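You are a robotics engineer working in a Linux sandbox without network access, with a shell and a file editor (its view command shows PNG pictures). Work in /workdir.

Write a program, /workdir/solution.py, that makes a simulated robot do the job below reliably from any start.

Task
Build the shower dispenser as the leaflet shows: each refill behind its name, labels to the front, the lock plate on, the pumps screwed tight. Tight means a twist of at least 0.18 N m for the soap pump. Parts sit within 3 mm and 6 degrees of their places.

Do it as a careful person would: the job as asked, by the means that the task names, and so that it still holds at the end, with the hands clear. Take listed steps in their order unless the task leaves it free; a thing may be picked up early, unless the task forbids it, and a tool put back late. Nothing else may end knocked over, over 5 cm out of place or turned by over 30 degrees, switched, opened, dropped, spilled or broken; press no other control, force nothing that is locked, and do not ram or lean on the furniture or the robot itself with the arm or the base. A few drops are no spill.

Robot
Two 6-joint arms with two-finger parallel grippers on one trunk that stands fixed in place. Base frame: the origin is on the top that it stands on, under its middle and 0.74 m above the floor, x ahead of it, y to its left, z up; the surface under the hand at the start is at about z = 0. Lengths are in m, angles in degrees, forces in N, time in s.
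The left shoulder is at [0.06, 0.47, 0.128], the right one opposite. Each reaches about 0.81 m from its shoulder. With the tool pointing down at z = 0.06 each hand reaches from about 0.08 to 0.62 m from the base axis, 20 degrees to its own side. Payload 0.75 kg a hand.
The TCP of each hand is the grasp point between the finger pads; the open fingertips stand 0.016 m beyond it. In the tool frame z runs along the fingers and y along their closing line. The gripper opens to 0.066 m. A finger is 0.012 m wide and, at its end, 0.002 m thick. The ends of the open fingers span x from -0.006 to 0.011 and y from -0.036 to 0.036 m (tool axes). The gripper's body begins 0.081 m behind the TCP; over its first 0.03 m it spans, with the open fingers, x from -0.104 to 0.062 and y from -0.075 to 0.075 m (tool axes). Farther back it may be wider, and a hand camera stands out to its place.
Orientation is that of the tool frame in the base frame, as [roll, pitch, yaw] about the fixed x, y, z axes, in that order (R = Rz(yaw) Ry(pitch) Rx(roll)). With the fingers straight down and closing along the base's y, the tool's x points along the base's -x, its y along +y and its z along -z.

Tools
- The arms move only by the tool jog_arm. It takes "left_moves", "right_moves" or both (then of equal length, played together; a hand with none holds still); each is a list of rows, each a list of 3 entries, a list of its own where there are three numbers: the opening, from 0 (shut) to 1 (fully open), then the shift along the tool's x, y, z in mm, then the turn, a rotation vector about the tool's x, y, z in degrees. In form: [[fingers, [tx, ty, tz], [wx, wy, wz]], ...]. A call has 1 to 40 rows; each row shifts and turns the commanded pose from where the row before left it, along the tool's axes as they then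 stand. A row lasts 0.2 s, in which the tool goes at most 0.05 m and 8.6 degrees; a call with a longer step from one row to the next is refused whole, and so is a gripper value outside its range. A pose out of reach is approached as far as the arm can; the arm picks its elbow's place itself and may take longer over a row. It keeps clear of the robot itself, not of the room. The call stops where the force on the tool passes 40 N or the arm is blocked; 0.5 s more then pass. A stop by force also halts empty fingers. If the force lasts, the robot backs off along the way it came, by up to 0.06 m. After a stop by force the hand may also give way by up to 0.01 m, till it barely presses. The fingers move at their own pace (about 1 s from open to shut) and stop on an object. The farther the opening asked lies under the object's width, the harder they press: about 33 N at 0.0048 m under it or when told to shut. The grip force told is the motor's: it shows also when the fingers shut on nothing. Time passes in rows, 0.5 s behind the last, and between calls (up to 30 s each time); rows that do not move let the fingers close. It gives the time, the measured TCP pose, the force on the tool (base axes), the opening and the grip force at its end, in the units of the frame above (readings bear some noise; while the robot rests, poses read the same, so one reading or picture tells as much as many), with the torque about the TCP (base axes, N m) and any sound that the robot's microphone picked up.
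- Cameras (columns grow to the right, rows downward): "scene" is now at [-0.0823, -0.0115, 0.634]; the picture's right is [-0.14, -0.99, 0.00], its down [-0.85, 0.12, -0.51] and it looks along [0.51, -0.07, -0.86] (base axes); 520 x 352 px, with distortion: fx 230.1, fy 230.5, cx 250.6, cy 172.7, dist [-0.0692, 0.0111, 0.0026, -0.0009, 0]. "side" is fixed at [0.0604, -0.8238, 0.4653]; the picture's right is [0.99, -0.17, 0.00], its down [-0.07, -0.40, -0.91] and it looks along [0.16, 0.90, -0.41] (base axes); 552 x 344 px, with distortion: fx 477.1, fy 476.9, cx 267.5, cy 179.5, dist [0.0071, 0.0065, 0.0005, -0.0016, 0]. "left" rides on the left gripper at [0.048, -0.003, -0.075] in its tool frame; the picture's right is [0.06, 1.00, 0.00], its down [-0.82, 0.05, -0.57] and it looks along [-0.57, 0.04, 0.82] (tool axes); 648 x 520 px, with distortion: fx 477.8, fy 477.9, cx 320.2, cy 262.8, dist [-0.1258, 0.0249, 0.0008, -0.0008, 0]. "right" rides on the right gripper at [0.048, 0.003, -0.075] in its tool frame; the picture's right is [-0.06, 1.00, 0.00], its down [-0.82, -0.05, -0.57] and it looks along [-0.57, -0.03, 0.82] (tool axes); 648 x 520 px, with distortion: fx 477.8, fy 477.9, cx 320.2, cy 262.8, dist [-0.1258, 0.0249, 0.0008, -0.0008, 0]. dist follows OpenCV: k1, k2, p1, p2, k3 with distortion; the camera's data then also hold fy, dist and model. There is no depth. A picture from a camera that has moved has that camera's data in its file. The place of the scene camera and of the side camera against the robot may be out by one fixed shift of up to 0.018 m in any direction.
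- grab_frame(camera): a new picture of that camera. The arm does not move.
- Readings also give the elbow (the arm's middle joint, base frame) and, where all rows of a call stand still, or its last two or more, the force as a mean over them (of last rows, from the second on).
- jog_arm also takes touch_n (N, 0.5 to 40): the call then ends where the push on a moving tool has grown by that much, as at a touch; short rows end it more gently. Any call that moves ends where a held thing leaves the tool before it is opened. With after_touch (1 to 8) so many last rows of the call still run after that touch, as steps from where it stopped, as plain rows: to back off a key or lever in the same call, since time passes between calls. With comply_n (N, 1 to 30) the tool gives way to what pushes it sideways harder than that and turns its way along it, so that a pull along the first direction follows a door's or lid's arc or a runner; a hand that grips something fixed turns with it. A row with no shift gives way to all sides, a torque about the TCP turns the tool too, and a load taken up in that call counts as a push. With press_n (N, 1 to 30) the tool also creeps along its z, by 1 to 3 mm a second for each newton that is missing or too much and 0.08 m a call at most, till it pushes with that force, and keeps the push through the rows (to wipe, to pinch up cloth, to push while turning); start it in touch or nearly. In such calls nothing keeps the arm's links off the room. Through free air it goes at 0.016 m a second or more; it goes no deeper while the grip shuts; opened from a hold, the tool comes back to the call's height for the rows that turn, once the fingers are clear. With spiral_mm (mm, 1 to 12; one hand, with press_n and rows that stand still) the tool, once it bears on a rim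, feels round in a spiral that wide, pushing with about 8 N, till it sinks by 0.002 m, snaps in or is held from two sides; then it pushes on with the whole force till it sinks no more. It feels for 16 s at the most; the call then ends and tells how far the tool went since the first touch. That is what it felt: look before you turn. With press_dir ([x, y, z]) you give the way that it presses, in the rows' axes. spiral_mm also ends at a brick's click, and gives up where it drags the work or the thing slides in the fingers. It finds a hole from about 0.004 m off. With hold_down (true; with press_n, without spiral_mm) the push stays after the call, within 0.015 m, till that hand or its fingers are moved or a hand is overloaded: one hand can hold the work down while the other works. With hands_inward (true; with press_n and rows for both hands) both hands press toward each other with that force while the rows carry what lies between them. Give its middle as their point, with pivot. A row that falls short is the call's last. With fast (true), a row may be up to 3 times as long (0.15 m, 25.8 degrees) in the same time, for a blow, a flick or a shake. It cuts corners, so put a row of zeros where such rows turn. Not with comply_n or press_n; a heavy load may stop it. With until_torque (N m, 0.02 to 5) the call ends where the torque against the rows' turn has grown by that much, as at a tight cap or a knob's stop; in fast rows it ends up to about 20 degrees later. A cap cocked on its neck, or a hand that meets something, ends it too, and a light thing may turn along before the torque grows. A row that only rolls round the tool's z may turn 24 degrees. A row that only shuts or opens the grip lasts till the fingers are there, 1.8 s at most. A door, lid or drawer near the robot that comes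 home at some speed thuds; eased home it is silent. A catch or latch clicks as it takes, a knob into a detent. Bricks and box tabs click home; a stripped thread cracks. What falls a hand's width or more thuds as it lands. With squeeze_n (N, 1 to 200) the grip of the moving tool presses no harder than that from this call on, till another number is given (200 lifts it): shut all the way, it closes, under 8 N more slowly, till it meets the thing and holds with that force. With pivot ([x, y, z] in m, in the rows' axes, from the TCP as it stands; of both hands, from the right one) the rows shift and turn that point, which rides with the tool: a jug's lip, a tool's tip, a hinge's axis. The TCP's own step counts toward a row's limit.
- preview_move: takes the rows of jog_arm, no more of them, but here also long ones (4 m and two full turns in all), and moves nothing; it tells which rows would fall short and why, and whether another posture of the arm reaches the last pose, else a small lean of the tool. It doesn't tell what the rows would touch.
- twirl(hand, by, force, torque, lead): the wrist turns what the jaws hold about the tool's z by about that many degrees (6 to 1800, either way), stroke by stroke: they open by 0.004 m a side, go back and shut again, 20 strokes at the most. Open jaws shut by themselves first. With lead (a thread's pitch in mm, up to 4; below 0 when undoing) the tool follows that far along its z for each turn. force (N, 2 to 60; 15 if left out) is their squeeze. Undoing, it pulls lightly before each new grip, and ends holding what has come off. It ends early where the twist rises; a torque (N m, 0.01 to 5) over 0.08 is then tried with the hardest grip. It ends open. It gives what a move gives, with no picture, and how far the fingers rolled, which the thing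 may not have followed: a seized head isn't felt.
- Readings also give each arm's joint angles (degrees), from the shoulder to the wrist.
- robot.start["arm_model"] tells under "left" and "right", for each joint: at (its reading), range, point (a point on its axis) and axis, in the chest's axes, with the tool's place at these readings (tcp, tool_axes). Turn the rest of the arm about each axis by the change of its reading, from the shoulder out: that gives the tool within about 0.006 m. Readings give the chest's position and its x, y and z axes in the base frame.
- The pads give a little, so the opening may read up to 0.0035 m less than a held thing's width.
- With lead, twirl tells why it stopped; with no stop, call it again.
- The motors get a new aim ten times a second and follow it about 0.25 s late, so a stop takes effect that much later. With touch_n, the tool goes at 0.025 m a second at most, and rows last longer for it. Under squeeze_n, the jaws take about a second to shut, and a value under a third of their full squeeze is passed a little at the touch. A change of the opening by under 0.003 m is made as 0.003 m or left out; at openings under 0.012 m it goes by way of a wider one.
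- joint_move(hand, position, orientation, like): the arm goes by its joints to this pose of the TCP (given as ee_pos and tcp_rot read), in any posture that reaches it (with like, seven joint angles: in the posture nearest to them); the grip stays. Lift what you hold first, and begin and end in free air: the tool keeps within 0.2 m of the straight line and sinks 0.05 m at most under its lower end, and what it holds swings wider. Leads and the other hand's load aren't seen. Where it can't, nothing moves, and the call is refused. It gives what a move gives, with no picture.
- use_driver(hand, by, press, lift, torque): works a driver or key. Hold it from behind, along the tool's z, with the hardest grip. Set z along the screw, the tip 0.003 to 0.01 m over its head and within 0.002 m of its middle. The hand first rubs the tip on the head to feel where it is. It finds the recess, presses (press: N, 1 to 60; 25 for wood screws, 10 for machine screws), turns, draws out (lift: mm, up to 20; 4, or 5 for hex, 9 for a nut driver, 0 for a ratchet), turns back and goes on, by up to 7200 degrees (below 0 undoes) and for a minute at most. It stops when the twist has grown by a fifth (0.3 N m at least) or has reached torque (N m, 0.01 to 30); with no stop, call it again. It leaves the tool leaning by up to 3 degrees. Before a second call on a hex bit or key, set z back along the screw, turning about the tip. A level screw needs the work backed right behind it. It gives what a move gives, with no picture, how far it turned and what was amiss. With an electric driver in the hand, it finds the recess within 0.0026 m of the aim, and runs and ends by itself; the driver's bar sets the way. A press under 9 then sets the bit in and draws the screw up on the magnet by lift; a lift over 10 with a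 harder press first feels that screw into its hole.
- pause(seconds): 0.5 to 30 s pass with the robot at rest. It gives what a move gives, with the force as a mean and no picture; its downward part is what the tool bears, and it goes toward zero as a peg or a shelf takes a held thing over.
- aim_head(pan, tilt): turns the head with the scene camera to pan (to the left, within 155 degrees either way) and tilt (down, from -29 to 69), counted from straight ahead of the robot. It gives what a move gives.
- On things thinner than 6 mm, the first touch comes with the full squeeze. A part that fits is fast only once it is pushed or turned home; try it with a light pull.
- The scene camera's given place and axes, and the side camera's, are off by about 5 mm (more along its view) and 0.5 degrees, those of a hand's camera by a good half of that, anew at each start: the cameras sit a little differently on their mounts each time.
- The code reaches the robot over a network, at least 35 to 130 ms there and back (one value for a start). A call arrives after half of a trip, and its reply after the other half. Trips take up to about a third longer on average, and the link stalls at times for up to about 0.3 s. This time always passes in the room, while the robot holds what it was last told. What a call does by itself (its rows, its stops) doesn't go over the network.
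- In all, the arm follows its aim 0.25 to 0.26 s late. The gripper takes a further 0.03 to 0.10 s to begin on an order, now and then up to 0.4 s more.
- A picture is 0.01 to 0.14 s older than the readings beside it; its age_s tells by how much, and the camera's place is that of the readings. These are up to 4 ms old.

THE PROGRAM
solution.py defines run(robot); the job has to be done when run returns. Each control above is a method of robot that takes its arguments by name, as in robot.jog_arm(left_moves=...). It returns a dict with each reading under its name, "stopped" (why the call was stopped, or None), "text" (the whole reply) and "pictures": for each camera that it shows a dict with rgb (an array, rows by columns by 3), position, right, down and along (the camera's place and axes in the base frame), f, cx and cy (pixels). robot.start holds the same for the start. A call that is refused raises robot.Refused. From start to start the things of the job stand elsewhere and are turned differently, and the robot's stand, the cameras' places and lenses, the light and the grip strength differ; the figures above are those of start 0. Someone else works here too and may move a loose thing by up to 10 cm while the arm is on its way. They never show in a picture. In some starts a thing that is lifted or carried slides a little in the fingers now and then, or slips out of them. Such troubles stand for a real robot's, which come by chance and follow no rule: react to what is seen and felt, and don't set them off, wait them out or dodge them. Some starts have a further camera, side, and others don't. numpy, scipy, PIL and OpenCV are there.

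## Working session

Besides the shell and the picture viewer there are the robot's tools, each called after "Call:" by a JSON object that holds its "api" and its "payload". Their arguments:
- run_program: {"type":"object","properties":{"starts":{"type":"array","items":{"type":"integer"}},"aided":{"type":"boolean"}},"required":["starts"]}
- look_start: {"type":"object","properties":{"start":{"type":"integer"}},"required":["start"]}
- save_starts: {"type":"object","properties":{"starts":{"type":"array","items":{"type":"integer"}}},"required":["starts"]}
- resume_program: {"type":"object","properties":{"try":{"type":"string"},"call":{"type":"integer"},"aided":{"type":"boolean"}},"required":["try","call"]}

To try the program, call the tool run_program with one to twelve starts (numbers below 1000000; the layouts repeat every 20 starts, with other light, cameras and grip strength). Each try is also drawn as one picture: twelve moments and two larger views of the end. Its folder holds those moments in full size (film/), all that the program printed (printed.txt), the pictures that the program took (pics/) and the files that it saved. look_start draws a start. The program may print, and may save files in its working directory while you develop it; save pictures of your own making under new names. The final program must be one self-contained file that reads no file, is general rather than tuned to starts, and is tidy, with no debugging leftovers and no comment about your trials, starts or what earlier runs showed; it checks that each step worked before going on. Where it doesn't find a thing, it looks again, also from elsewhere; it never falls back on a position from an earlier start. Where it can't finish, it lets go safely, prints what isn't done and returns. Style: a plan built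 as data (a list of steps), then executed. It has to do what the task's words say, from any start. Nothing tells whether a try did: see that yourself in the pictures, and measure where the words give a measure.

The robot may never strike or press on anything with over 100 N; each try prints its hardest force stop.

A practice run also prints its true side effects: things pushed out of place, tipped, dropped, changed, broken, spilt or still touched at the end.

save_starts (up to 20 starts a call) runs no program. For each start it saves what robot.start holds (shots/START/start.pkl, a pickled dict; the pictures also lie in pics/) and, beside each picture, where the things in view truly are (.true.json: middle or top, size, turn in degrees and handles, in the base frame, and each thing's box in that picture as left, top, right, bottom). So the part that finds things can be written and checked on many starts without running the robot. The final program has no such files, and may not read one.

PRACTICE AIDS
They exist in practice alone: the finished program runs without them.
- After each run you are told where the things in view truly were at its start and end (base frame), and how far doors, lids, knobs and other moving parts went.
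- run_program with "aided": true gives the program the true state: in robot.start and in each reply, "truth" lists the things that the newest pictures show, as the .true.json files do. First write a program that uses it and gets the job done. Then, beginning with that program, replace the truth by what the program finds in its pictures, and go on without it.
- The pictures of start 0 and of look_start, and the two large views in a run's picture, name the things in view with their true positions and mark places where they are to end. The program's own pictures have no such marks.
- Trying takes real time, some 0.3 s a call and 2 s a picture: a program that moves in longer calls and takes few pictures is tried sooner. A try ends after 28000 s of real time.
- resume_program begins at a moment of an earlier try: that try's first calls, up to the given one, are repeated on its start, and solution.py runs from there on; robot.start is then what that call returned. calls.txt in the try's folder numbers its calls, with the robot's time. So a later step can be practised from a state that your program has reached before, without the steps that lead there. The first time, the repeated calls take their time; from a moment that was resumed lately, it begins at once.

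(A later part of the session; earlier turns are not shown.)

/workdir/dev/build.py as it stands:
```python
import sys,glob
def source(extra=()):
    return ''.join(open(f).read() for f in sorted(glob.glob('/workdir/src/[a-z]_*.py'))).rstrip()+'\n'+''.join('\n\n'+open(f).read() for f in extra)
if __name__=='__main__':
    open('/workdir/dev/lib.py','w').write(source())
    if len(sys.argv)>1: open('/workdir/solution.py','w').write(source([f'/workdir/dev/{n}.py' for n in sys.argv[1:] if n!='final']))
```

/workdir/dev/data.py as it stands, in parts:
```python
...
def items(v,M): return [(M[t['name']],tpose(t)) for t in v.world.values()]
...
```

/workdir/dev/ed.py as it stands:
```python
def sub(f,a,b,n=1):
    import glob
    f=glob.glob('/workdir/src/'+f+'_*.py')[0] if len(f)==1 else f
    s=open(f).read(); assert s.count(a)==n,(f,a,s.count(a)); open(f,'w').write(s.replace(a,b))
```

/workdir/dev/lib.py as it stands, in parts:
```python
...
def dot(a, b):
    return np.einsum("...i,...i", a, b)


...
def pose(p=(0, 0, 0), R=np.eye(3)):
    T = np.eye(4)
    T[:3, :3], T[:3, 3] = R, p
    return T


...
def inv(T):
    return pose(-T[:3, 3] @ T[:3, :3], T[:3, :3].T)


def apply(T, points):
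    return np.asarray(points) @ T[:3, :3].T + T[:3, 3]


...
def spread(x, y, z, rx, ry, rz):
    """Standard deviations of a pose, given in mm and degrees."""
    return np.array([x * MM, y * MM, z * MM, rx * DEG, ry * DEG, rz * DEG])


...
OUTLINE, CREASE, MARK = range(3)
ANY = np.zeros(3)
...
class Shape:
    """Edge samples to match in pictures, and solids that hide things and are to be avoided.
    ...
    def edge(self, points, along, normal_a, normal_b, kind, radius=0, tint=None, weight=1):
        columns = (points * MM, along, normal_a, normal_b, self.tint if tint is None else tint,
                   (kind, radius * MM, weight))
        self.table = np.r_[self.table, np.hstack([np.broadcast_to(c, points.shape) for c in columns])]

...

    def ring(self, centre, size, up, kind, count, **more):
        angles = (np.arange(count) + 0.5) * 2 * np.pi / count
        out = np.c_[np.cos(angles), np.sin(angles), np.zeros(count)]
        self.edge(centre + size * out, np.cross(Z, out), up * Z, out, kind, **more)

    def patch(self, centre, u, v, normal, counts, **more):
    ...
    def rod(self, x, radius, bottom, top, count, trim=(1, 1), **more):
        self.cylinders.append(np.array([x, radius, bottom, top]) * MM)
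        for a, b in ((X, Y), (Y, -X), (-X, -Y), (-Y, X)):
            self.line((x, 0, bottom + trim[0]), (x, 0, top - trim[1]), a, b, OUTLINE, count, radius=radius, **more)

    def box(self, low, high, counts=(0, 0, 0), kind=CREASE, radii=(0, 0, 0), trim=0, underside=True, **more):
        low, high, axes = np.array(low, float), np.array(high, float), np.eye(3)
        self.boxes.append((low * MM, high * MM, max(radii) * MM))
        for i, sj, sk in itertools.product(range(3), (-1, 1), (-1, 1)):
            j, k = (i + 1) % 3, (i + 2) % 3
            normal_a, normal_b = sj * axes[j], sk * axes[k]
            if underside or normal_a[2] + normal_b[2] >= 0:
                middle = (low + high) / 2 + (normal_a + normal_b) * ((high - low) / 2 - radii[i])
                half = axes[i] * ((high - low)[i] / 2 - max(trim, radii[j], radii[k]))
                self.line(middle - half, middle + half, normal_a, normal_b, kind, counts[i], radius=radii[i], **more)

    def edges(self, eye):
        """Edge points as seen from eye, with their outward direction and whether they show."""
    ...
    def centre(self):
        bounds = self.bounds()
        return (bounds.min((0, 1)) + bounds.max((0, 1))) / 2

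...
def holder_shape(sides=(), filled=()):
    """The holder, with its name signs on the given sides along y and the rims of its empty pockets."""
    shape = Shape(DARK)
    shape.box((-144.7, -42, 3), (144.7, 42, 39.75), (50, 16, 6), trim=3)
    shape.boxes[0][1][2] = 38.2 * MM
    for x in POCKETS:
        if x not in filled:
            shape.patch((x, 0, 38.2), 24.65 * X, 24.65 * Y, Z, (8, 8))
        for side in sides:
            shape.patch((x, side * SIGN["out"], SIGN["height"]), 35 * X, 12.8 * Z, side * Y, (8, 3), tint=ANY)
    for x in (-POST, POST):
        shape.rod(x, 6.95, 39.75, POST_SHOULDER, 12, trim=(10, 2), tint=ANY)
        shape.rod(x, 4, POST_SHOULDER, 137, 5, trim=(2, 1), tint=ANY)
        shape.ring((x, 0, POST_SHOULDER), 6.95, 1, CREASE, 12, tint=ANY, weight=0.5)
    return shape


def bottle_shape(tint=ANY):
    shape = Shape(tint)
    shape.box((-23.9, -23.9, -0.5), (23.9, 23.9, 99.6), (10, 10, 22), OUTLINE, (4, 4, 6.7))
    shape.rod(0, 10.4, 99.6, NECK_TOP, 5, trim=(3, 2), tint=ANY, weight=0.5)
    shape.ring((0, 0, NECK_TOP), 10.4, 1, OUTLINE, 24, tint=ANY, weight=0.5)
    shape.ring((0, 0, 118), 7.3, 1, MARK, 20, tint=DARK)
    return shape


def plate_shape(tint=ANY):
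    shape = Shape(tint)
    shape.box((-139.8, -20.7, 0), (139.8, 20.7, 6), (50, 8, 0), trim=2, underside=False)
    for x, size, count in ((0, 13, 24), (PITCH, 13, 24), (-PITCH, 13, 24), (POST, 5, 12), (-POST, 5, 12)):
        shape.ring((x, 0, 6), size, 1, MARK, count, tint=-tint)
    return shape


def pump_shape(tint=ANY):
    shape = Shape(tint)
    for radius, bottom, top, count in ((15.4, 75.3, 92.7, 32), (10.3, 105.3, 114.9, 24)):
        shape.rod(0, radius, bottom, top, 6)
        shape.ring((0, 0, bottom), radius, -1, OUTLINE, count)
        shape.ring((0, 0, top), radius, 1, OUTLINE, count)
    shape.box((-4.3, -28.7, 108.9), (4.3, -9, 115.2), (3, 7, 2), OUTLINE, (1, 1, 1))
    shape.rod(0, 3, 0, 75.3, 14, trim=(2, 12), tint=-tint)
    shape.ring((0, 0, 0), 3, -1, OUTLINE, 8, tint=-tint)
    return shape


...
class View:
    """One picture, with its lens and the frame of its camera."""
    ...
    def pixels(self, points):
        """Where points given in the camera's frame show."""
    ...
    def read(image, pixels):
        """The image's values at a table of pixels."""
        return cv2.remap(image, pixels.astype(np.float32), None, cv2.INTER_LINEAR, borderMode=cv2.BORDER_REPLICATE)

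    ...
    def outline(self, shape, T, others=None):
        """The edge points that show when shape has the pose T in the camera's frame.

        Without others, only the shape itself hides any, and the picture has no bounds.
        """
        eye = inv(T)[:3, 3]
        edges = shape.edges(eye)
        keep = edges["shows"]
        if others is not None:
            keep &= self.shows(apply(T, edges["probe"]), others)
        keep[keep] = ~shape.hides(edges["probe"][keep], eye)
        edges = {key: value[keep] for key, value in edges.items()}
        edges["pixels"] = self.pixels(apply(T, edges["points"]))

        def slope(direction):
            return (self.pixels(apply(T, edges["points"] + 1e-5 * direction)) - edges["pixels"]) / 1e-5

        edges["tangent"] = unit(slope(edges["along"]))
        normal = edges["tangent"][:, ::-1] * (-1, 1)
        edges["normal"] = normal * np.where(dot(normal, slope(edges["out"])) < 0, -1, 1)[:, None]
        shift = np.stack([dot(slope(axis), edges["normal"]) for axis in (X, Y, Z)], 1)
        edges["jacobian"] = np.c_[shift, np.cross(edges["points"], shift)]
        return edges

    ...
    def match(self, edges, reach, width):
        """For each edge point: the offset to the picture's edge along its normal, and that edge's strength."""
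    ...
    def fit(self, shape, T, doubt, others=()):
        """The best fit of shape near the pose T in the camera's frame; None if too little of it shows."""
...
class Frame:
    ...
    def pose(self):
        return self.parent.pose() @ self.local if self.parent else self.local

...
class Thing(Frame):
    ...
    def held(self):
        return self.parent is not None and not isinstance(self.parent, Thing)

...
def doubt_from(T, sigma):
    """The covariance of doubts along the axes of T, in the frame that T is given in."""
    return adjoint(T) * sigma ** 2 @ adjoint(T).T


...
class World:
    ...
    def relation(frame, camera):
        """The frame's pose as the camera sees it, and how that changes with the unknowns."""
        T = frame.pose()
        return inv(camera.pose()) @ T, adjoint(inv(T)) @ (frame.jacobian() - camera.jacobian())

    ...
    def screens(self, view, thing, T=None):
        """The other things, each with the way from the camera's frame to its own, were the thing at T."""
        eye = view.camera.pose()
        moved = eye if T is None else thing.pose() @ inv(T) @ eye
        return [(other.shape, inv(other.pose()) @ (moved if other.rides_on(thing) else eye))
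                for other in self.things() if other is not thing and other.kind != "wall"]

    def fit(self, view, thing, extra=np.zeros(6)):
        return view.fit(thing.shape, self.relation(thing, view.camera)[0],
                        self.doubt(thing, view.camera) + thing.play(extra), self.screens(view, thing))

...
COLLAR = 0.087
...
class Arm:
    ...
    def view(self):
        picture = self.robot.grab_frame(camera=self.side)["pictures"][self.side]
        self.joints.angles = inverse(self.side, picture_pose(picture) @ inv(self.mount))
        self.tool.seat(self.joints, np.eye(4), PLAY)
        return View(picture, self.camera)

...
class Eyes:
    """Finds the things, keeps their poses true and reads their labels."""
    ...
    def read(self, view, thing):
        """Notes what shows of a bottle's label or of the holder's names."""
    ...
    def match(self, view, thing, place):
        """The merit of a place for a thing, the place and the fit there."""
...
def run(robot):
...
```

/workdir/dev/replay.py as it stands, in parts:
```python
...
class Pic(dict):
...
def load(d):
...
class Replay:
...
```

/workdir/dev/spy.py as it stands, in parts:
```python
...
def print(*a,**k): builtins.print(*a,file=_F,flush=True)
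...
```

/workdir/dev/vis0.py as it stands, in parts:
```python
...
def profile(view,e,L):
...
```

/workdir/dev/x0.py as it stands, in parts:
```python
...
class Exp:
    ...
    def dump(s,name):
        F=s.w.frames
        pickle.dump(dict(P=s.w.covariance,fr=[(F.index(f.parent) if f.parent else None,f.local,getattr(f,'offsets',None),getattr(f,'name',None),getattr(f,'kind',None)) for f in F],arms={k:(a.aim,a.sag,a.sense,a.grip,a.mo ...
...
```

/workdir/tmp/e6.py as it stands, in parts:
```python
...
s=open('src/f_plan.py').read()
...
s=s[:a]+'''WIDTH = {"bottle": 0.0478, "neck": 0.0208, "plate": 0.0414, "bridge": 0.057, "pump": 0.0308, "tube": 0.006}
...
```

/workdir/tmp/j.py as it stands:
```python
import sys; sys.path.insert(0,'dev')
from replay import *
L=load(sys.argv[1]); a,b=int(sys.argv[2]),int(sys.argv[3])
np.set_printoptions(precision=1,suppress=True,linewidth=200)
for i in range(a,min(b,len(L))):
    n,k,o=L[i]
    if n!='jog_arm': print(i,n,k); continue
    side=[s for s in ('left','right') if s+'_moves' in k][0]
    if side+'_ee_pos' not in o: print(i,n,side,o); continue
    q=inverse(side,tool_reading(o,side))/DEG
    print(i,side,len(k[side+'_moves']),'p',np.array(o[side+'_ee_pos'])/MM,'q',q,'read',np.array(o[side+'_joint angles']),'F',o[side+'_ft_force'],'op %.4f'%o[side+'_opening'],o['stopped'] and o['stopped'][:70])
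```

```bash
cd /workdir; sed -n '205,226p' runs/023_start9/spy.txt | cut -c1-200; cat dev/mont.py; cat tmp/land2.py
```

```text
#482   see pump  0.87 *pump 0.25{-65.2 0.7 0.0 0.5 t0/2} pump 0.71 holde 0.83 pump 0.70
set a pump on the body wash: the pump is not where it was
#487   detect pump 0.84 (None, array([ -77.79, -312.64,   21.27]), '', 95)
#490   see 
#490   detect pump+ 0.62 (None, array([ -75.75, -317.04,   11.53]), '', 87)
#490  pick pump right tilt 40
#496   see *pump 0.67{-0.6 0.7 -0.1 0.6 t2/2} pump 0.78 pump  0.61
#501   see *pump 0.64{-0.5 0.6 -0.1 0.7 t2/2} pump 0.84 pump  0.50
#505   see *pump 0.48{2.3 -0.2 -0.7 -1.6 t3/2} pump 0.79
#505   picked 0.029 in hand [ 2.87 -3.46  0.99 -1.65 -1.37 -1.96]
#505  set_down pump on body wash [325.94 111.73  52.11]
#509   see *pump 0.55{-0.8 4.6 -2.4 -2.8 t0/4}
#510   vague 2.01
#510   peek
#513   see pump 0.57 lock  0.80 body  0.80
#517   see *pump 0.55{-0.5 4.1 -2.2 -3.1 t0/4}
#517   lower from [ 0.04  0.18 94.65  0.02  0.18  0.14]
#523   lowered [ 1.2  -1.23 79.27 -0.52 -1.09 -0.28] [3.1, 6.8, 10.5]
#524   see *pump 0.55{-0.3 4.3 -1.9 -3.8 t1/3}
#525   peek
#528   see pump 0.55 lock  0.89
#531   see *pump 0.55{-0.7 4.0 -2.4 -3.8 t0/4}
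import sys, cv2, numpy as np, os
def mont(files,out,cols=3,scale=1.0,flip=True):
    ims=[]
    for f in files:
        im=cv2.imread(f)
        if flip and ('left' in f or 'right' in f): im=im[::-1,::-1].copy()
        im=cv2.resize(im,(int(648*scale),int(520*scale)),interpolation=cv2.INTER_CUBIC if scale>1 else cv2.INTER_AREA)
        cv2.putText(im,os.path.basename(f)[:-4],(5,20),0,0.6,(0,255,255),2); ims.append(im)
    while len(ims)%cols: ims.append(np.zeros_like(ims[0]))
    cv2.imwrite(out,np.vstack([np.hstack(ims[i:i+cols]) for i in range(0,len(ims),cols)]))
if __name__=='__main__':
    mont(sys.argv[4:],sys.argv[1],int(sys.argv[2]),float(sys.argv[3]))
exec(open('/workdir/dev/replay.py').read())
name,call=sys.argv[1],int(sys.argv[2])
L=load(name); job=upto(L,call-1); arm=[a for a in job.arms if a.load()][0]; th=arm.load(); w=job.room
class Rb:
    def grab_frame(**k): return L[call][2]
arm.robot=Rb; v=job.eyes.hand_view(arm); base=th.local.copy()
res=[]
for x,z,r in itertools.product(range(-6,7,2),range(-6,7,2),range(-12,13,3)):
    th.local=pose((x*MM,0,z*MM))@about(PAD,Y*r*DEG)@base
    f=v.refine(th.shape,w.relation(th,v.camera)[0],th.play(spread(1,.3,1,1,1.5,1))+FLATNESS,w.screens(v,th),np.zeros(6))
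    if f: res.append((-f['score'],inv(arm.pose())@v.camera.pose()@f['pose']))
t=[t for t in L[call][2]['truth'] if t['name']=='soap pump']
for s,T in cheapest(res,8):
    th.local=T; c=apply(th.pose(),OFF['soap pump']); tt=min(t,key=lambda t:np.linalg.norm(t['centre']-c))
    print('%.2f'%-s,md(log(inv(pose(PAD))@T@inv(base)@pose(PAD))),(c-tt['centre'])/MM,'tilt %.1f/%d'%(angle_between(th.pose()[:3,2],Z)/DEG,tt['tilt']))
ims=[]
for T in (base,cheapest(res)[0][1]):
    th.local=T; ims.append(draw(v,w,2)[:,330:970][:850])
cv2.imwrite('tmp/m.png',np.hstack(ims))
```

View /workdir/runs/023_start9/v531.jpg

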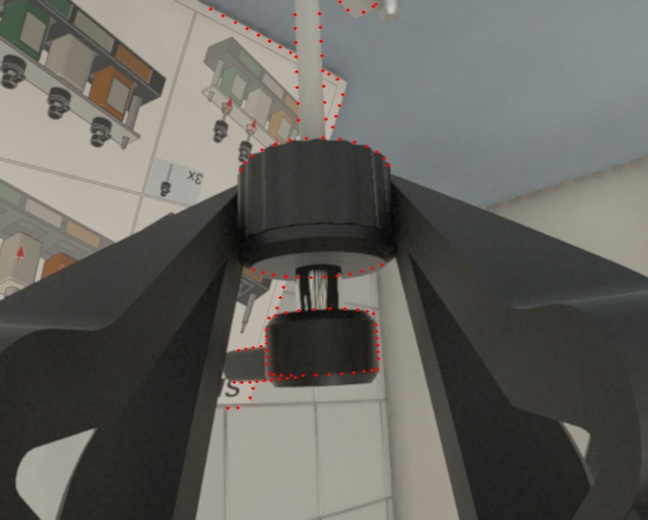

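```bash
cd /workdir; sed -n '165,206p' runs/023_start9/spy.txt | cut -c1-220; python tmp/j.py 023_start9 425 484
```

```text
#361   peek
#364   see pump 0.60
#367   see *pump 0.58{0.1 4.6 -1.4 -20.3 t1/8}
#367   lower from [-1.21 -1.03 93.41 -0.53  0.15 -0.38]
#377   lowered [-0.18 -1.35 66.39 -0.95 -1.19 -0.13] [-0.6, -1.6, 3.0]
#378   see *pump 0.52{-0.3 4.4 -0.8 -20.3 t2/7}
#379   peek
#382   see pump 0.53 lock  0.91 body  0.92
#385   see *pump 0.56{0.2 4.6 -1.2 -20.0 t0/9}
#385   lower from [-1.91  0.3  94.67  0.32 -0.05 -0.03]
#394   lowered [ 2.51 -1.76 66.46 -0.83 -1.75  0.12] [5.5, 10.6, 10.3]
#395   see *pump 0.52{0.0 4.5 -1.0 -21.1 t2/7}
#396   peek
#399   see pump 0.55
#402   see *pump 0.57{0.0 4.7 -1.6 -21.1 t0/9}
#402   lower from [ 1.05 -0.11 96.21 -0.22  0.11 -0.14]
#411   lowered [ 0.98 -1.6  66.32 -0.92 -1.56 -0.31] [4.4, 7.4, 7.5]
#412   see *pump 0.52{-0.5 4.3 -0.8 -21.5 t2/7}
#413   peek
#416   see pump 0.56
#421   see *pump 0.56{0.5 4.6 -1.2 -22.5 t0/9}
#421   lower from [-0.47 -1.97 93.66 -0.14  0.12 -1.03]
#430   lowered [ 1.38  0.13 66.06 -0.71 -1.95 -0.16] [3.7, 5.2, 11.0]
#431   see *pump 0.43{0.5 5.7 -1.3 -22.6 t2/9}
#432   peek
#435   see pump 0.52
#443   see *pump 0.47{-0.1 5.0 -1.0 -22.5 t1/9}
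#443   lower from [ 0.1   0.96 99.83 -0.79 -0.17  0.9 ]
#453   lowered [ 4.29 -0.8  65.75 -0.97 -2.94 -0.19] [-0.9, 0.5, 9.0]
#454   see *pump 0.41{0.2 7.3 -1.8 -22.6 t3/10}
set a pump on the body wash: the pump doesn't go in
#457  set_down pump on pump stand [ 157.47 -237.54   12.  ]
#460   see *pump 0.47{5.5 -1.0 0.5 -22.7 t0/13} holde 0.94 pump 0.75
#461   vague 3.57
#461   peek
#464   see pump 0.45 *pump  0.88{0.4 1.5 -0.0 -0.0 t0/0} pump 0.83 holde 0.91
#467   see *pump 0.45{6.1 -1.4 -1.1 -23.2 t1/13} pump 0.78 holde 0.96 *pump  0.81{-1.8 2.2 -0.0 -0.3 t0/0}
#467   lower from [ 1.53 -0.58 74.95  0.48  0.07  0.18]
#478   lowered [ 1.7   1.69 -8.2   0.26 -0.23  0.32] [-4.1, 0.6, 9.8]
#479   see *pump 0.42{6.4 -2.0 -0.5 -23.1 t1/15} *pump  0.89{-1.5 1.4 -0.0 0.3 t0/0} pump 0.23 holde 0.83
#482   see pump  0.87 *pump 0.25{-65.2 0.7 0.0 0.5 t0/2} pump 0.71 holde 0.83 pump 0.70
set a pump on the body wash: the pump is not where it was
425 right 3 p [328.5 100.7 220.2] q [ 61.7  31.5  54.4  11.8  56.  -19. ] read [ 61.7  31.5   0.   54.5  11.8  56.  -19.1] F [2.4, 4.7, 2.6] op 0.0297 None
426 right 3 p [329.  101.7 213.4] q [ 61.8  31.5  56.   11.9  54.2 -19.4] read [ 61.8  31.5   0.   55.9  11.9  54.2 -19.5] F [2.9, 6.8, 7.4] op 0.0297 None
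427 right 5 p [328.  100.1 213.5] q [ 61.8  30.1  58.8  12.3  51.5 -20. ] read [ 61.8  30.1   0.   58.8  12.3  51.6 -20.1] F [4.1, 8.1, 7.0] op 0.0297 None
428 right 4 p [326.9  99.1 213.5] q [ 61.7  30.   58.8  12.6  52.  -20.2] read [ 61.7  30.    0.   58.8  12.6  52.  -20.2] F [-2.7, -6.3, 0.8] op 0.0297 None
429 right 4 p [326.8  99.1 213.4] q [ 61.8  29.8  59.1  12.6  51.6 -20.1] read [ 61.7  29.8   0.   59.2  12.7  51.6 -20.2] F [3.2, 4.2, 7.1] op 0.0297 None
430 right 5 p [326.8  99.  213.3] q [ 61.7  29.6  59.8  12.9  50.8 -20.2] read [ 61.8  29.6   0.   59.8  12.8  50.9 -20.1] F [3.7, 5.2, 11.0] op 0.0297 None
431 grab_frame {'camera': 'right'}
432 right 4 p [328.8  99.3 246.4] q [ 61.7  31.7  49.1  11.   60.5 -17.3] read [ 61.7  31.8   0.   49.   10.9  60.7 -17.4] F [-6.5, -11.8, -5.3] op 0.0297 None
433 grab_frame {'camera': 'right'}
434 right 6 p [251.8  52.8 285.9] q [ 68.   14.4  68.7   6.   57.6 -10.5] read [ 68.   14.4   0.   68.7   6.   57.6 -10.5] F [4.6, 10.4, 4.2] op 0.0297 None
435 grab_frame {'camera': 'right'}
436 right 6 p [330.3  99.3 244.9] q [ 61.4  31.4  50.3  11.9  59.2 -18.1] read [ 61.4  31.4   0.   50.3  11.9  59.3 -18.2] F [-6.8, -10.6, -4.8] op 0.0297 None
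437 right 2 p [330.3 100.9 242.8] q [ 61.4  32.   49.7  12.1  59.6 -18.1] read [ 61.4  31.9   0.   49.7  12.2  59.6 -18.2] F [-6.6, -10.7, -4.7] op 0.0297 None
438 right 2 p [331.1 100.2 240. ] q [ 61.5  31.9  50.3  11.3  59.2 -18.3] read [ 61.6  31.9   0.   50.1  11.2  59.3 -18.2] F [6.4, 11.2, 3.1] op 0.0297 None
439 right 2 p [329.6 100.9 239.3] q [ 61.7  31.9  50.3  11.1  59.1 -18.1] read [ 61.7  31.9   0.   50.3  11.1  59.2 -18.2] F [5.9, 9.9, 2.0] op 0.0297 None
440 right 2 p [329.2 101.2 239.5] q [ 61.7  31.9  50.4  11.4  59.1 -18.3] read [ 61.7  31.9   0.   50.3  11.2  59.2 -18.2] F [6.7, 11.7, 3.2] op 0.0297 None
441 right 2 p [328.8 100.8 239.8] q [ 61.7  31.8  50.4  11.3  59.2 -18.2] read [ 61.7  31.8   0.   50.3  11.2  59.3 -18.2] F [5.0, 8.6, 1.2] op 0.0297 None
442 right 2 p [329.1 100.9 247.5] q [ 61.7  31.2  50.4  11.3  58.7 -18.3] read [ 61.7  31.2   0.   50.3  11.2  58.8 -18.3] F [4.0, 6.6, 1.4] op 0.0297 None
443 grab_frame {'camera': 'right'}
444 right 3 p [328.7 100.  246.4] q [ 61.7  31.2  50.4  11.3  59.1 -17.5] read [ 61.7  31.3   0.   50.3  11.3  59.2 -17.5] F [-4.4, -7.5, -2.6] op 0.0297 None
445 right 3 p [329.5 100.6 241.8] q [ 61.7  31.3  51.1  11.4  58.3 -17.3] read [ 61.7  31.3   0.   51.2  11.3  58.2 -17.2] F [-0.4, -0.7, 0.5] op 0.0297 None
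446 right 3 p [330.  101.2 237.8] q [ 61.7  31.3  51.8  11.3  57.5 -17.6] read [ 61.7  31.4   0.   51.8  11.3  57.6 -17.6] F [-0.2, 1.7, 2.7] op 0.0297 None
447 right 3 p [332.3 100.3 230. ] q [ 61.5  31.3  53.3  11.4  56.3 -17.7] read [ 61.5  31.4   0.   53.2  11.4  56.4 -17.7] F [5.4, 12.1, 3.0] op 0.0297 None
448 right 3 p [331.  100.6 222.6] q [ 61.5  31.2  54.9  11.9  55.  -18.2] read [ 61.5  31.3   0.   54.8  12.   55.1 -18.3] F [6.9, 12.1, 2.9] op 0.0297 None
449 right 3 p [330.9 100.3 213.6] q [ 61.5  31.1  56.7  12.3  53.4 -18.8] read [ 61.5  31.    0.   56.8  12.2  53.5 -18.8] F [2.7, 5.5, -0.8] op 0.0297 None
450 right 4 p [330.7 101.  213.2] q [ 61.6  30.6  58.   12.2  51.8 -19.1] read [ 61.6  30.5   0.   58.1  12.1  51.8 -19.1] F [4.9, 5.7, 3.6] op 0.0297 None
451 right 6 p [331.6 103.1 212.6] q [ 61.6  29.8  60.4  13.3  48.2 -19.8] read [ 61.6  29.7   0.   60.4  13.2  48.3 -19.7] F [-2.0, -1.7, 6.5] op 0.0297 None
452 right 6 p [330.2 101.  212.6] q [ 61.6  28.8  62.3  13.7  46.7 -20.6] read [ 61.5  28.8   0.   62.3  13.7  46.7 -20.7] F [3.6, 8.9, 12.4] op 0.0297 None
453 right 7 p [330.1 100.1 212.7] q [ 61.5  28.6  62.6  13.7  46.6 -20.5] read [ 61.5  28.6   0.   62.7  13.7  46.6 -20.5] F [-0.9, 0.5, 9.0] op 0.0297 None
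454 grab_frame {'camera': 'right'}
455 right 4 p [329.7  98.7 244. ] q [ 61.5  30.8  51.6  11.8  58.2 -17.9] read [ 61.5  30.8   0.   51.6  11.8  58.2 -17.9] F [-5.6, -11.0, -4.3] op 0.0297 None
456 right 4 p [329.6  97.8 273.3] q [ 61.5  32.4  43.2  11.   65.  -16.3] read [ 61.5  32.3   0.   43.3  11.   64.9 -16.3] F [-5.4, -12.2, -6.0] op 0.0297 None
457 right 23 p [ 328.  -394.1  281.2] q [ 14.8 -14.9  95.8   1.4  98.5   0. ] read [ 14.8 -14.9   0.   95.8   1.4  98.6   0. ] F [4.7, 1.9, 2.3] op 0.0297 None
458 right 23 p [ 150.8 -238.   285.5] q [ 98.9 -18.8 108.2 -40.3 103.3 106.7] read [ 98.9 -18.8   0.  108.2 -40.3 103.3 106.6] F [1.8, 1.8, 2.6] op 0.0297 None
459 right 6 p [ 155.  -237.6  179.1] q [ 97.3 -15.  125.2 -38.4  86.7 117.5] read [ 97.3 -15.    0.  125.1 -38.3  86.7 117.3] F [-0.1, 1.2, 2.3] op 0.0297 None
460 grab_frame {'camera': 'right'}
461 grab_frame {'camera': 'scene'}
462 grab_frame {'camera': 'right'}
463 right 5 p [ 102.6 -257.6  196.5] q [109.6 -17.4 123.8 -34.2  96.8 125. ] read [109.7 -17.4   0.  123.8 -34.2  96.8 125. ] F [1.6, 0.2, -4.3] op 0.0297 None
464 grab_frame {'camera': 'right'}
465 right 5 p [ 155.1 -239.4  181.7] q [ 97.2 -15.7 125.1 -38.1  87.  116.7] read [ 97.2 -15.6   0.  125.  -38.1  87.1 116.7] F [-0.9, -0.4, 1.9] op 0.0297 None
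466 right 2 p [ 154.8 -240.1  181.7] q [ 97.3 -15.7 125.2 -38.1  87.2 117.7] read [ 97.3 -15.7   0.  125.2 -38.1  87.2 117.7] F [0.6, 5.3, -0.1] op 0.0297 None
467 grab_frame {'camera': 'right'}
468 right 3 p [ 152.9 -240.1  176.1] q [ 97.6 -14.9 125.6 -37.9  86.9 118.8] read [ 97.6 -14.9   0.  125.6 -37.9  86.8 118.7] F [1.8, 0.6, 2.6] op 0.0297 None
469 right 3 p [ 151.9 -238.9  171.5] q [ 97.7 -14.5 126.1 -37.8  86.  119. ] read [ 97.7 -14.5   0.  126.1 -37.8  85.9 119. ] F [0.6, 0.4, 2.9] op 0.0297 None
470 right 3 p [ 152.2 -238.6  167.6] q [ 97.7 -14.3 126.7 -38.   85.1 119.7] read [ 97.7 -14.2   0.  126.7 -38.   85.1 119.7] F [0.0, 0.6, 3.2] op 0.0297 None
471 right 3 p [ 152.7 -239.1  163.1] q [ 97.7 -13.9 127.3 -38.1  84.5 120.4] read [ 97.7 -13.9   0.  127.3 -38.   84.5 120.4] F [-0.9, 1.3, 2.4] op 0.0297 None
472 right 3 p [ 152.4 -238.3  158.4] q [ 97.6 -13.4 127.7 -38.1  83.7 120.7] read [ 97.7 -13.4   0.  127.7 -38.   83.7 120.6] F [-2.3, 1.5, 3.0] op 0.0297 None
473 right 4 p [ 152.6 -238.   150. ] q [ 97.6 -12.6 128.8 -38.3  82.2 121.9] read [ 97.7 -12.6   0.  128.8 -38.2  82.2 121.9] F [-1.7, 0.3, 3.4] op 0.0297 None
474 right 5 p [ 152.5 -237.9  136.3] q [ 97.7 -11.3 130.4 -38.6  79.8 123.7] read [ 97.6 -11.3   0.  130.5 -38.6  79.8 123.7] F [-2.4, 0.7, 4.0] op 0.0297 None
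475 right 5 p [ 152.7 -237.9  120.9] q [ 97.6  -9.6 132.1 -39.   77.1 125.7] read [ 97.5  -9.6   0.  132.1 -38.9  77.1 125.7] F [-3.2, 0.4, 4.7] op 0.0297 None
476 right 4 p [ 153.3 -239.1  112.9] q [ 97.5  -8.8 133.2 -39.3  75.7 127.1] read [ 97.5  -8.9   0.  133.2 -39.3  75.7 127. ] F [-2.5, 0.6, 3.4] op 0.0297 None
477 right 4 p [ 153.2 -239.   104.1] q [ 97.5  -7.7 134.1 -39.7  74.1 128.3] read [ 97.5  -7.7   0.  134.  -39.7  74.1 128.2] F [-3.1, 1.0, 3.4] op 0.0297 None
478 right 4 p [ 154.2 -237.2   97.4] q [ 97.5  -6.5 134.5 -40.4  72.8 129.6] read [ 97.5  -6.5   0.  134.5 -40.4  72.8 129.6] F [-4.1, 0.6, 9.8] op 0.0297 None
479 grab_frame {'camera': 'right'}
480 right 2 p [ 154.  -237.3   97.3] q [ 97.5  -6.5 134.5 -40.3  72.8 129.6] read [ 97.5  -6.5   0.  134.5 -40.3  72.8 129.6] F [0.2, -2.9, -0.2] op 0.0486 None
481 right 6 p [ 122.3 -230.   134.7] q [103.9  -8.8 128.3 -36.6  82.6 128.7] read [103.9  -8.8   0.  128.3 -36.5  82.6 128.6] F [1.2, -1.2, -3.9] op 0.0486 None
482 grab_frame {'camera': 'right'}
483 right 5 p [  97.6 -225.5  164.5] q [108.6  -9.3 122.6 -34.6  90.3 128.4] read [108.5  -9.3   0.  122.6 -34.6  90.3 128.3] F [2.0, -0.6, -4.2] op 0.0486 None
```

```bash
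cd /workdir; cat > tmp/z.py <<'E'
import sys; sys.path.insert(0,'dev')
from replay import *
L=load('023_start9')
ims=[]
for c in (531,753):
    im=L[c][2]['pictures']['right']['rgb'][...,::-1]
    im=(255*(im/255)**0.55).astype(np.uint8)
    ims.append(cv2.resize(im[100:420,195:435],None,fx=3,fy=3,interpolation=cv2.INTER_CUBIC)[::-1,::-1])
cv2.imwrite('tmp/m.png',np.hstack(ims))
E
python tmp/z.py
```

```text
(no output)
```

View /workdir/tmp/m.png

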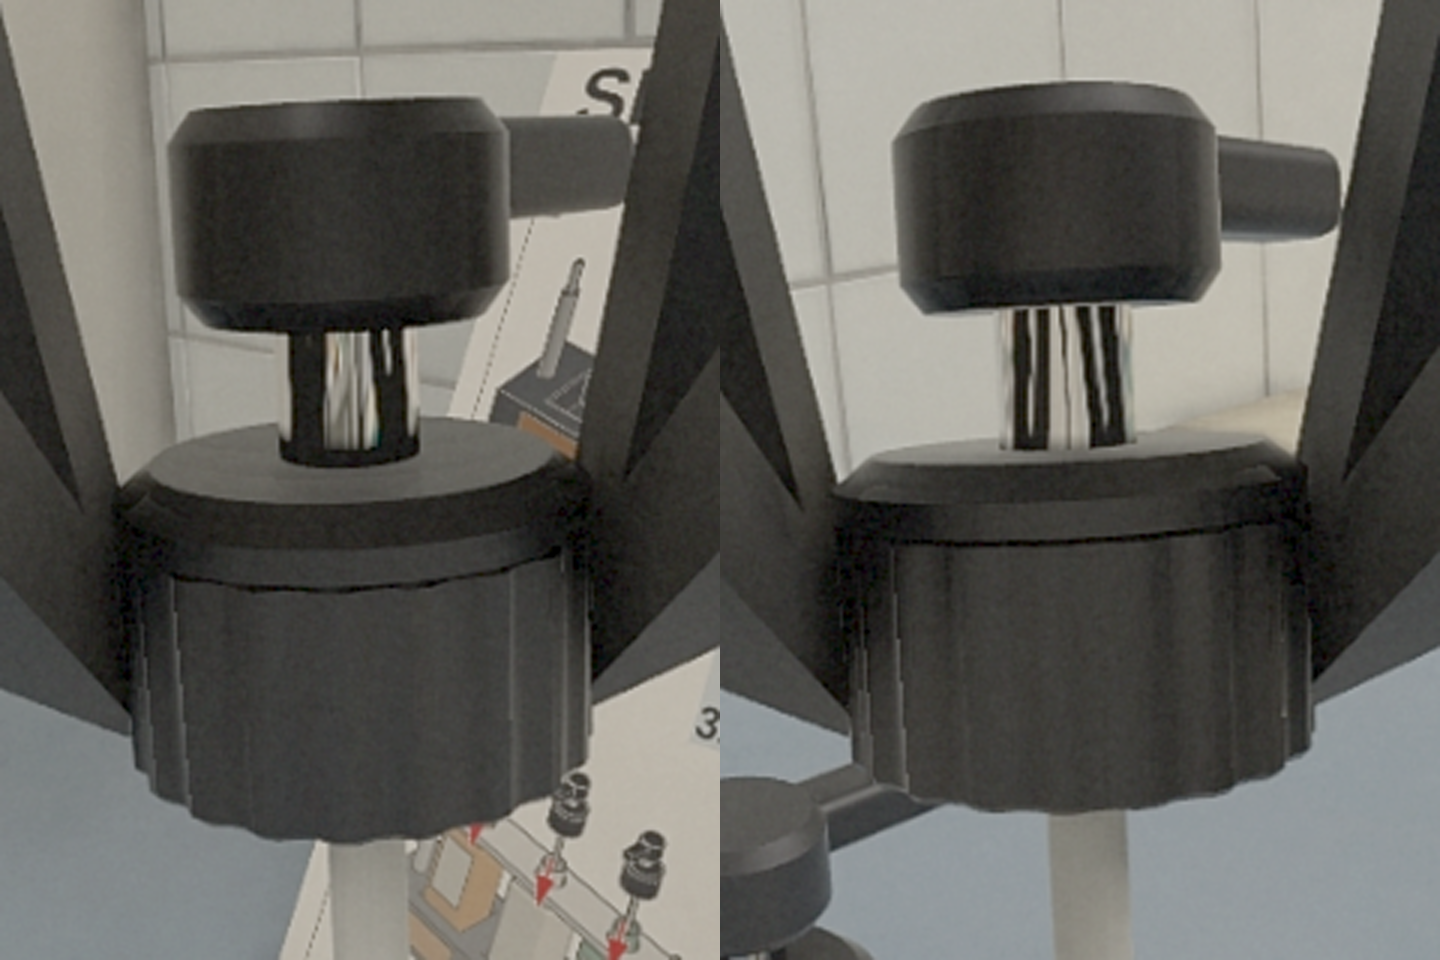

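```bash
cd /workdir; cat > tmp/gather.py <<'E'
exec(open('/workdir/dev/replay.py').read())
name=sys.argv[1]; L=load(name); out=[]; R=Replay(L)
tr=Eyes.track
def track(s,view,doubted=()):
    o=tr(s,view,doubted)
    for t,sc in o.items():
        T=s.room.relation(t,view.camera)[0]
        if view.camera is not s.head and sc>0.4 and np.linalg.norm(apply(T,t.shape.centre()))<0.3:
            out.append(dict(run=name,call=R.i,side=L[R.i][1]['camera'],name=t.name,kind=t.kind,T=T,score=sc,held=t.held(),parent=getattr(t.parent,'name',None),
              free=np.packbits(view.free),others=[(vars(sh),M) for sh,M in s.room.screens(view,t)],pic=dict(L[R.i][2]['pictures'][L[R.i][1]['camera']]),cam=view.camera.pose(),truth=L[R.i][2].get('truth'),local=t.local))
    return o
Eyes.track=track
import builtins
try: run(R)
except Stop: pass
pickle.dump(out,open(f'/workdir/tmp/views_{name}.pkl','wb')); print(name,len(out),R.i,len(L))
E
export OMP_NUM_THREADS=1 OPENBLAS_NUM_THREADS=1
(for s in 9 3 0; do LIB=023 python tmp/gather.py 023_start$s | tail -1; done) & (for s in 5 11 14; do LIB=023 python tmp/gather.py 023_start$s | tail -1; done); wait
```

```text
023_start5 240 579 580
023_start11 215 545 546
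023_start9 361 1230 1236
023_start14 226 618 619
023_start3 233 659 660
023_start0 228 569 570
```

```bash
cd /workdir; cat > tmp/k.py <<'E'
exec(open('/workdir/dev/replay.py').read())
V=sum((pickle.load(open(f,'rb')) for f in sorted(glob.glob('tmp/views_*.pkl'))),[])
import collections
print(collections.Counter((v['kind'],v['held'],v['parent']) for v in V))
seen=set()
for v in V:
    for t in v['truth'] or []:
        if t['name'] not in seen: seen.add(t['name']); print(t)
for k in ('pump','bottle','plate'):
    print(k,np.percentile([v['score'] for v in V if v['kind']==k and v['held']],[5,25,50,75,95]),np.percentile([v['score'] for v in V if v['kind']==k and not v['held']],[5,25,50,75,95]))
E
python tmp/k.py; cat dev/ed.py
```

```text
Counter({('plate', False, 'holder'): 227, ('holder', False, None): 191, ('bottle', False, 'holder'): 182, ('pump', True, None): 168, ('pump', False, 'pump stand'): 122, ('bottle', False, None): 120, ('bottle', True, None): 118, ('pump', False, 'conditioner'): 77, ('pump', False, 'body wash'): 75, ('stand', False, None): 72, ('pump', False, 'shampoo'): 65, ('plate', False, None): 48, ('plate', True, None): 30, ('pump', False, None): 8})
{'name': 'dispenser holder', 'centre': [0.342, -0.083, 0.07], 'size': [0.29, 0.084, 0.14], 'yaw': 81.0, 'tilt': 0, 'foot_top_z': [0.0, 0.14]}
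{'name': 'shampoo refill', 'centre': [0.343, 0.152, 0.06], 'size': [0.048, 0.048, 0.119], 'yaw': 67.0, 'tilt': 0, 'foot_top_z': [0.0, 0.119]}
{'name': 'conditioner refill', 'centre': [0.23, 0.263, 0.06], 'size': [0.048, 0.048, 0.119], 'yaw': 62.0, 'tilt': 0, 'foot_top_z': [0.0, 0.119]}
{'name': 'body wash refill', 'centre': [0.16, 0.169, 0.06], 'size': [0.048, 0.048, 0.119], 'yaw': -78.0, 'tilt': 0, 'foot_top_z': [0.0, 0.119]}
{'name': 'lock plate', 'centre': [0.171, -0.106, 0.019], 'size': [0.28, 0.042, 0.006], 'yaw': -107.0, 'tilt': 0, 'foot_top_z': [0.016, 0.022]}
{'name': 'soap pump', 'centre': [0.144, -0.335, 0.07], 'size': [0.031, 0.044, 0.116], 'yaw': -9.0, 'tilt': 2, 'foot_top_z': [0.011, 0.129]}
{'name': 'pump stand', 'centre': [0.21, -0.338, 0.037], 'size': [0.09, 0.18, 0.074], 'yaw': -99.0, 'tilt': 0, 'foot_top_z': [0.0, 0.074]}
{'name': 'plate rest', 'centre': [0.171, -0.106, 0.008], 'size': [0.102, 0.068, 0.016], 'yaw': -107.0, 'tilt': 0, 'foot_top_z': [0.0, 0.016]}
{'name': 'leaflet', 'centre': [0.539, -0.061, 0.133], 'size': [0.42, 0.193, 0.265], 'yaw': -87.0, 'tilt': 0, 'foot_top_z': [0.0, 0.265]}
pump [0.44 0.53 0.58 0.65 0.77] [0.67 0.76 0.79 0.83 0.91]
bottle [0.49 0.71 0.79 0.82 0.87] [0.64 0.75 0.84 0.9  0.95]
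plate [0.61 0.67 0.7  0.71 0.74] [0.68 0.74 0.8  0.86 0.92]
def sub(f,a,b,n=1):
    import glob
    f=glob.glob('/workdir/src/'+f+'_*.py')[0] if len(f)==1 else f
    s=open(f).read(); assert s.count(a)==n,(f,a,s.count(a)); open(f,'w').write(s.replace(a,b))
```

```bash
cd /workdir; cp -r src dev/old/src_023; cat > tmp/e.py <<'E'
exec(open('dev/ed.py').read())
sub('b','''    def ring(self, centre, size, up, kind, count, **more):
        angles = (np.arange(count) + 0.5) * 2 * np.pi / count
        out = np.c_[np.cos(angles), np.sin(angles), np.zeros(count)]
        self.edge(centre + size * out, np.cross(Z, out), up * Z, out, kind, **more)
''','''    def ring(self, centre, size, kind, count, slopes=(np.pi / 2, 0), **more):
        """A level ring between two faces whose normals rise by these slopes."""
        angles = (np.arange(count) + 0.5) * 2 * np.pi / count
        out = np.c_[np.cos(angles), np.sin(angles), np.zeros(count)]
        normals = (np.cos(slope) * out + np.sin(slope) * Z for slope in slopes)
        self.edge(centre + size * out, np.cross(Z, out), *normals, kind, **more)
''')
sub('b','''    def box(self, low, high, counts''','''    def lathe(self, profile, count, top=OUTLINE):
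        """A turned body; its profile of radii and heights runs from the bottom up."""
        slopes = [-np.pi / 2]
        for (r0, z0), (r1, z1) in itertools.pairwise(profile):
            self.rod(0, min(r0, r1), z0, z1, 6 * (r0 == r1))
            slopes.append(np.arctan2(r0 - r1, z1 - z0))
        for (radius, z), pair in zip(profile, itertools.pairwise(slopes + [np.pi / 2])):
            self.ring((0, 0, z), radius, top if z == profile[-1][1] else OUTLINE, count, pair)

    def box(self, low, high, counts''')
sub('b','6.95, 1, CREASE','6.95, CREASE')
sub('b','10.4, 1, OUTLINE','10.4, OUTLINE')
sub('b','7.3, 1, MARK','7.3, MARK')
sub('b','size, 1, MARK','size, MARK')
sub('b','''    for radius, bottom, top, count in ((15.4, 75.3, 92.7, 32), (10.3, 105.3, 114.9, 24)):
        shape.rod(0, radius, bottom, top, 6)
        shape.ring((0, 0, bottom), radius, -1, OUTLINE, count)
        shape.ring((0, 0, top), radius, 1, OUTLINE, count)
''','''    shape.lathe([(15.4, 75.3), (15.4, 92), (13.4, 94)], 32, top=CREASE)
    shape.lathe([(9, 103.5), (10.3, 105), (10.3, 114), (9, 116)], 24)
    shape.rod(0, 4.5, 94, 103.5, 0)
''')
sub('b','shape.ring((0, 0, 0), 3, -1, OUTLINE, 8, tint=-tint)','shape.ring((0, 0, 0), 3, OUTLINE, 8, (-np.pi / 2, 0), tint=-tint)')
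E
python tmp/e.py; python dev/build.py
cat > tmp/pfit.py <<'E'
exec(open('/workdir/dev/replay.py').read())
def mk(d): s=Shape(ANY); vars(s).update(d); return s
def views(kind,pred=lambda v:True):
    V=[v for f in sorted(glob.glob('/workdir/tmp/views_*.pkl')) for v in pickle.load(open(f,'rb')) if v['kind']==kind and pred(v)]
    return V
def vw(v):
    view=View(Pic(v['pic']),None); view.free=np.unpackbits(v['free']).reshape(view.free.shape); return view,[(mk(d),M) for d,M in v['others']]
P0=dict(rc=15.4,zc0=75.3,zc1=92,rct=13.4,zc2=94,rh0=9,zh0=103.5,rh=10.3,zh1=105,zh2=114,rh3=9,zh3=116,sw=4.3,sy=28.7,sz0=108.9,sz1=115.2,sr=1,rt=3,zt=0)
def shp(p,tint=ANY):
    s=Shape(tint)
    s.lathe([(p['rc'],p['zc0']),(p['rc'],p['zc1']),(p['rct'],p['zc2'])],32,top=CREASE)
    s.lathe([(p['rh0'],p['zh0']),(p['rh'],p['zh1']),(p['rh'],p['zh2']),(p['rh3'],p['zh3'])],24)
    s.rod(0,4.5,p['zc2'],p['zh0'],0)
    s.box((-p['sw'],-p['sy'],p['sz0']),(p['sw'],-9,p['sz1']),(3,7,2),OUTLINE,(p['sr'],)*3)
    s.rod(0,p['rt'],p['zt'],p['zc0'],14,trim=(2,12),tint=-tint)
    s.ring((0,0,p['zt']),p['rt'],OUTLINE,8,(-np.pi/2,0),tint=-tint)
    return s
if __name__=='__main__':
    V=views('pump',lambda v:np.linalg.norm(apply(v['T'],(0,0,.087)))<.2 and not (v['run']=='023_start9' and v['held'] and v['call']%3))
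    V=[v for v in V if v['held']]+[v for v in V if not v['held']][::3]; print(len(V))
    for v in V: v['view'],v['oth']=vw(v)
    p=dict(P0); keys=list(p)
    for it in range(7):
        s=shp(p); ds=[shp({**p,k:p[k]+.01}) for k in keys]; H=np.zeros((len(keys),)*2); g=np.zeros(len(keys)); sc=[]
        for v in V:
            view=v['view']; doubt=doubt_from(pose(COLLAR*Z),spread(3,3,3,5,5,5) if it in (0,3) else spread(.7,.7,.7,1,1,1))
            f=view.fit(s,v['T'],doubt,v['oth'])
            if not f: continue
            T=v['T']=f['pose']; sc.append(f['score'])
            if f['score']<.55: continue
            e=view.outline(s,T,v['oth']); off,st=view.match(e,3,1.2); eye=inv(T)[:3,3]
            allp=s.edges(eye)['points']; idx=[np.argmin(abs(allp-q).sum(1)) for q in e['points']]
            Js=np.stack([dot(view.pixels(apply(T,d.edges(eye)['points'][idx]))-e['pixels'],e['normal'])/.01 for d in ds],1)
            Js[abs(Js)>30]=0
            w=e['weight']*st/(1+off**2); Jp=e['jacobian']
            A=Jp.T*w@Jp+np.linalg.inv(doubt_from(pose(COLLAR*Z),spread(3,3,3,5,5,5))); B=Jp.T*w@Js; K=np.linalg.solve(A,B)
            H+=Js.T*w@Js-B.T@K; g+=Js.T*w@off-K.T@(Jp.T*w@off)
        pr=np.array([1e6 if k in('zh3','zt') else 1 for k in keys])
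        d=np.linalg.solve(H+np.diag(pr),g)
        p={k:p[k]+np.clip(1.3*x,-.6,.6) for k,x in zip(keys,d)}
        print(it,np.percentile(sc,[5,25,50,75,95]),{k:round(float(x),2) for k,x in p.items()},flush=True)
    print(dict(zip(keys,np.round(np.sqrt(np.diag(np.linalg.inv(H+np.diag(pr)))),2))))
    pickle.dump((p,[(v['run'],v['call'],v['T']) for v in V]),open('tmp/pfit.pkl','wb'))
E
export OMP_NUM_THREADS=1 OPENBLAS_NUM_THREADS=1; time python tmp/pfit.py
```

```text
204
0 [0.57 0.63 0.68 0.74 0.82] {'rc': 15.37, 'zc0': 74.92, 'zc1': 92.0, 'rct': 13.05, 'zc2': 93.96, 'rh0': 9.05, 'zh0': 103.17, 'rh': 10.37, 'zh1': 104.69, 'zh2': 113.77, 'rh3': 8.74, 'zh3': 116.0, 'sw': 4.34, 'sy': 28.69, 'sz0': 108.3, 'sz1': 114.81, 'sr': 1.35, 'rt': 2.71, 'zt': -0.0}
1 [0.67 0.74 0.78 0.82 0.88] {'rc': 15.33, 'zc0': 74.84, 'zc1': 92.11, 'rct': 12.9, 'zc2': 94.15, 'rh0': 8.99, 'zh0': 103.1, 'rh': 10.39, 'zh1': 104.88, 'zh2': 113.88, 'rh3': 8.83, 'zh3': 116.0, 'sw': 4.36, 'sy': 28.59, 'sz0': 108.12, 'sz1': 114.87, 'sr': 1.6, 'rt': 2.72, 'zt': -0.0}
2 [0.71 0.78 0.82 0.85 0.91] {'rc': 15.3, 'zc0': 74.83, 'zc1': 92.17, 'rct': 12.87, 'zc2': 94.23, 'rh0': 8.95, 'zh0': 103.11, 'rh': 10.39, 'zh1': 105.11, 'zh2': 113.94, 'rh3': 8.9, 'zh3': 116.0, 'sw': 4.37, 'sy': 28.49, 'sz0': 108.1, 'sz1': 114.91, 'sr': 1.69, 'rt': 2.71, 'zt': -0.0}
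3 [0.71 0.78 0.83 0.87 0.91] {'rc': 15.26, 'zc0': 74.81, 'zc1': 92.18, 'rct': 12.83, 'zc2': 94.25, 'rh0': 8.94, 'zh0': 103.11, 'rh': 10.38, 'zh1': 105.21, 'zh2': 113.87, 'rh3': 8.85, 'zh3': 116.0, 'sw': 4.36, 'sy': 28.4, 'sz0': 108.07, 'sz1': 114.89, 'sr': 1.71, 'rt': 2.71, 'zt': -0.0}
4 [0.71 0.78 0.83 0.88 0.92] {'rc': 15.23, 'zc0': 74.85, 'zc1': 92.2, 'rct': 12.81, 'zc2': 94.27, 'rh0': 8.9, 'zh0': 103.12, 'rh': 10.37, 'zh1': 105.27, 'zh2': 113.85, 'rh3': 8.84, 'zh3': 116.0, 'sw': 4.35, 'sy': 28.35, 'sz0': 108.07, 'sz1': 114.89, 'sr': 1.73, 'rt': 2.71, 'zt': -0.0}
5 [0.71 0.78 0.83 0.88 0.92] {'rc': 15.21, 'zc0': 74.9, 'zc1': 92.22, 'rct': 12.79, 'zc2': 94.29, 'rh0': 8.89, 'zh0': 103.13, 'rh': 10.35, 'zh1': 105.3, 'zh2': 113.84, 'rh3': 8.83, 'zh3': 116.0, 'sw': 4.34, 'sy': 28.3, 'sz0': 108.07, 'sz1': 114.89, 'sr': 1.74, 'rt': 2.7, 'zt': -0.0}
6 [0.71 0.78 0.83 0.88 0.92] {'rc': 15.19, 'zc0': 74.94, 'zc1': 92.24, 'rct': 12.77, 'zc2': 94.31, 'rh0': 8.88, 'zh0': 103.15, 'rh': 10.34, 'zh1': 105.32, 'zh2': 113.84, 'rh3': 8.82, 'zh3': 116.0, 'sw': 4.34, 'sy': 28.27, 'sz0': 108.08, 'sz1': 114.89, 'sr': 1.74, 'rt': 2.7, 'zt': -0.0}
{'rc': np.float64(0.03), 'zc0': np.float64(0.08), 'zc1': np.float64(0.06), 'rct': np.float64(0.02), 'zc2': np.float64(0.04), 'rh0': np.float64(0.04), 'zh0': np.float64(0.03), 'rh': np.float64(0.02), 'zh1': np.float64(0.05), 'zh2': np.float64(0.04), 'rh3': np.float64(0.04), 'zh3': np.float64(0.0), 'sw': np.float64(0.01), 'sy': np.float64(0.06), 'sz0': np.float64(0.03), 'sz1': np.float64(0.03), 'sr': np.float64(0.05), 'rt': np.float64(0.01), 'zt': np.float64(0.0)}
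real	2m39.035s
user	2m26.674s
sys	0m18.014s
```

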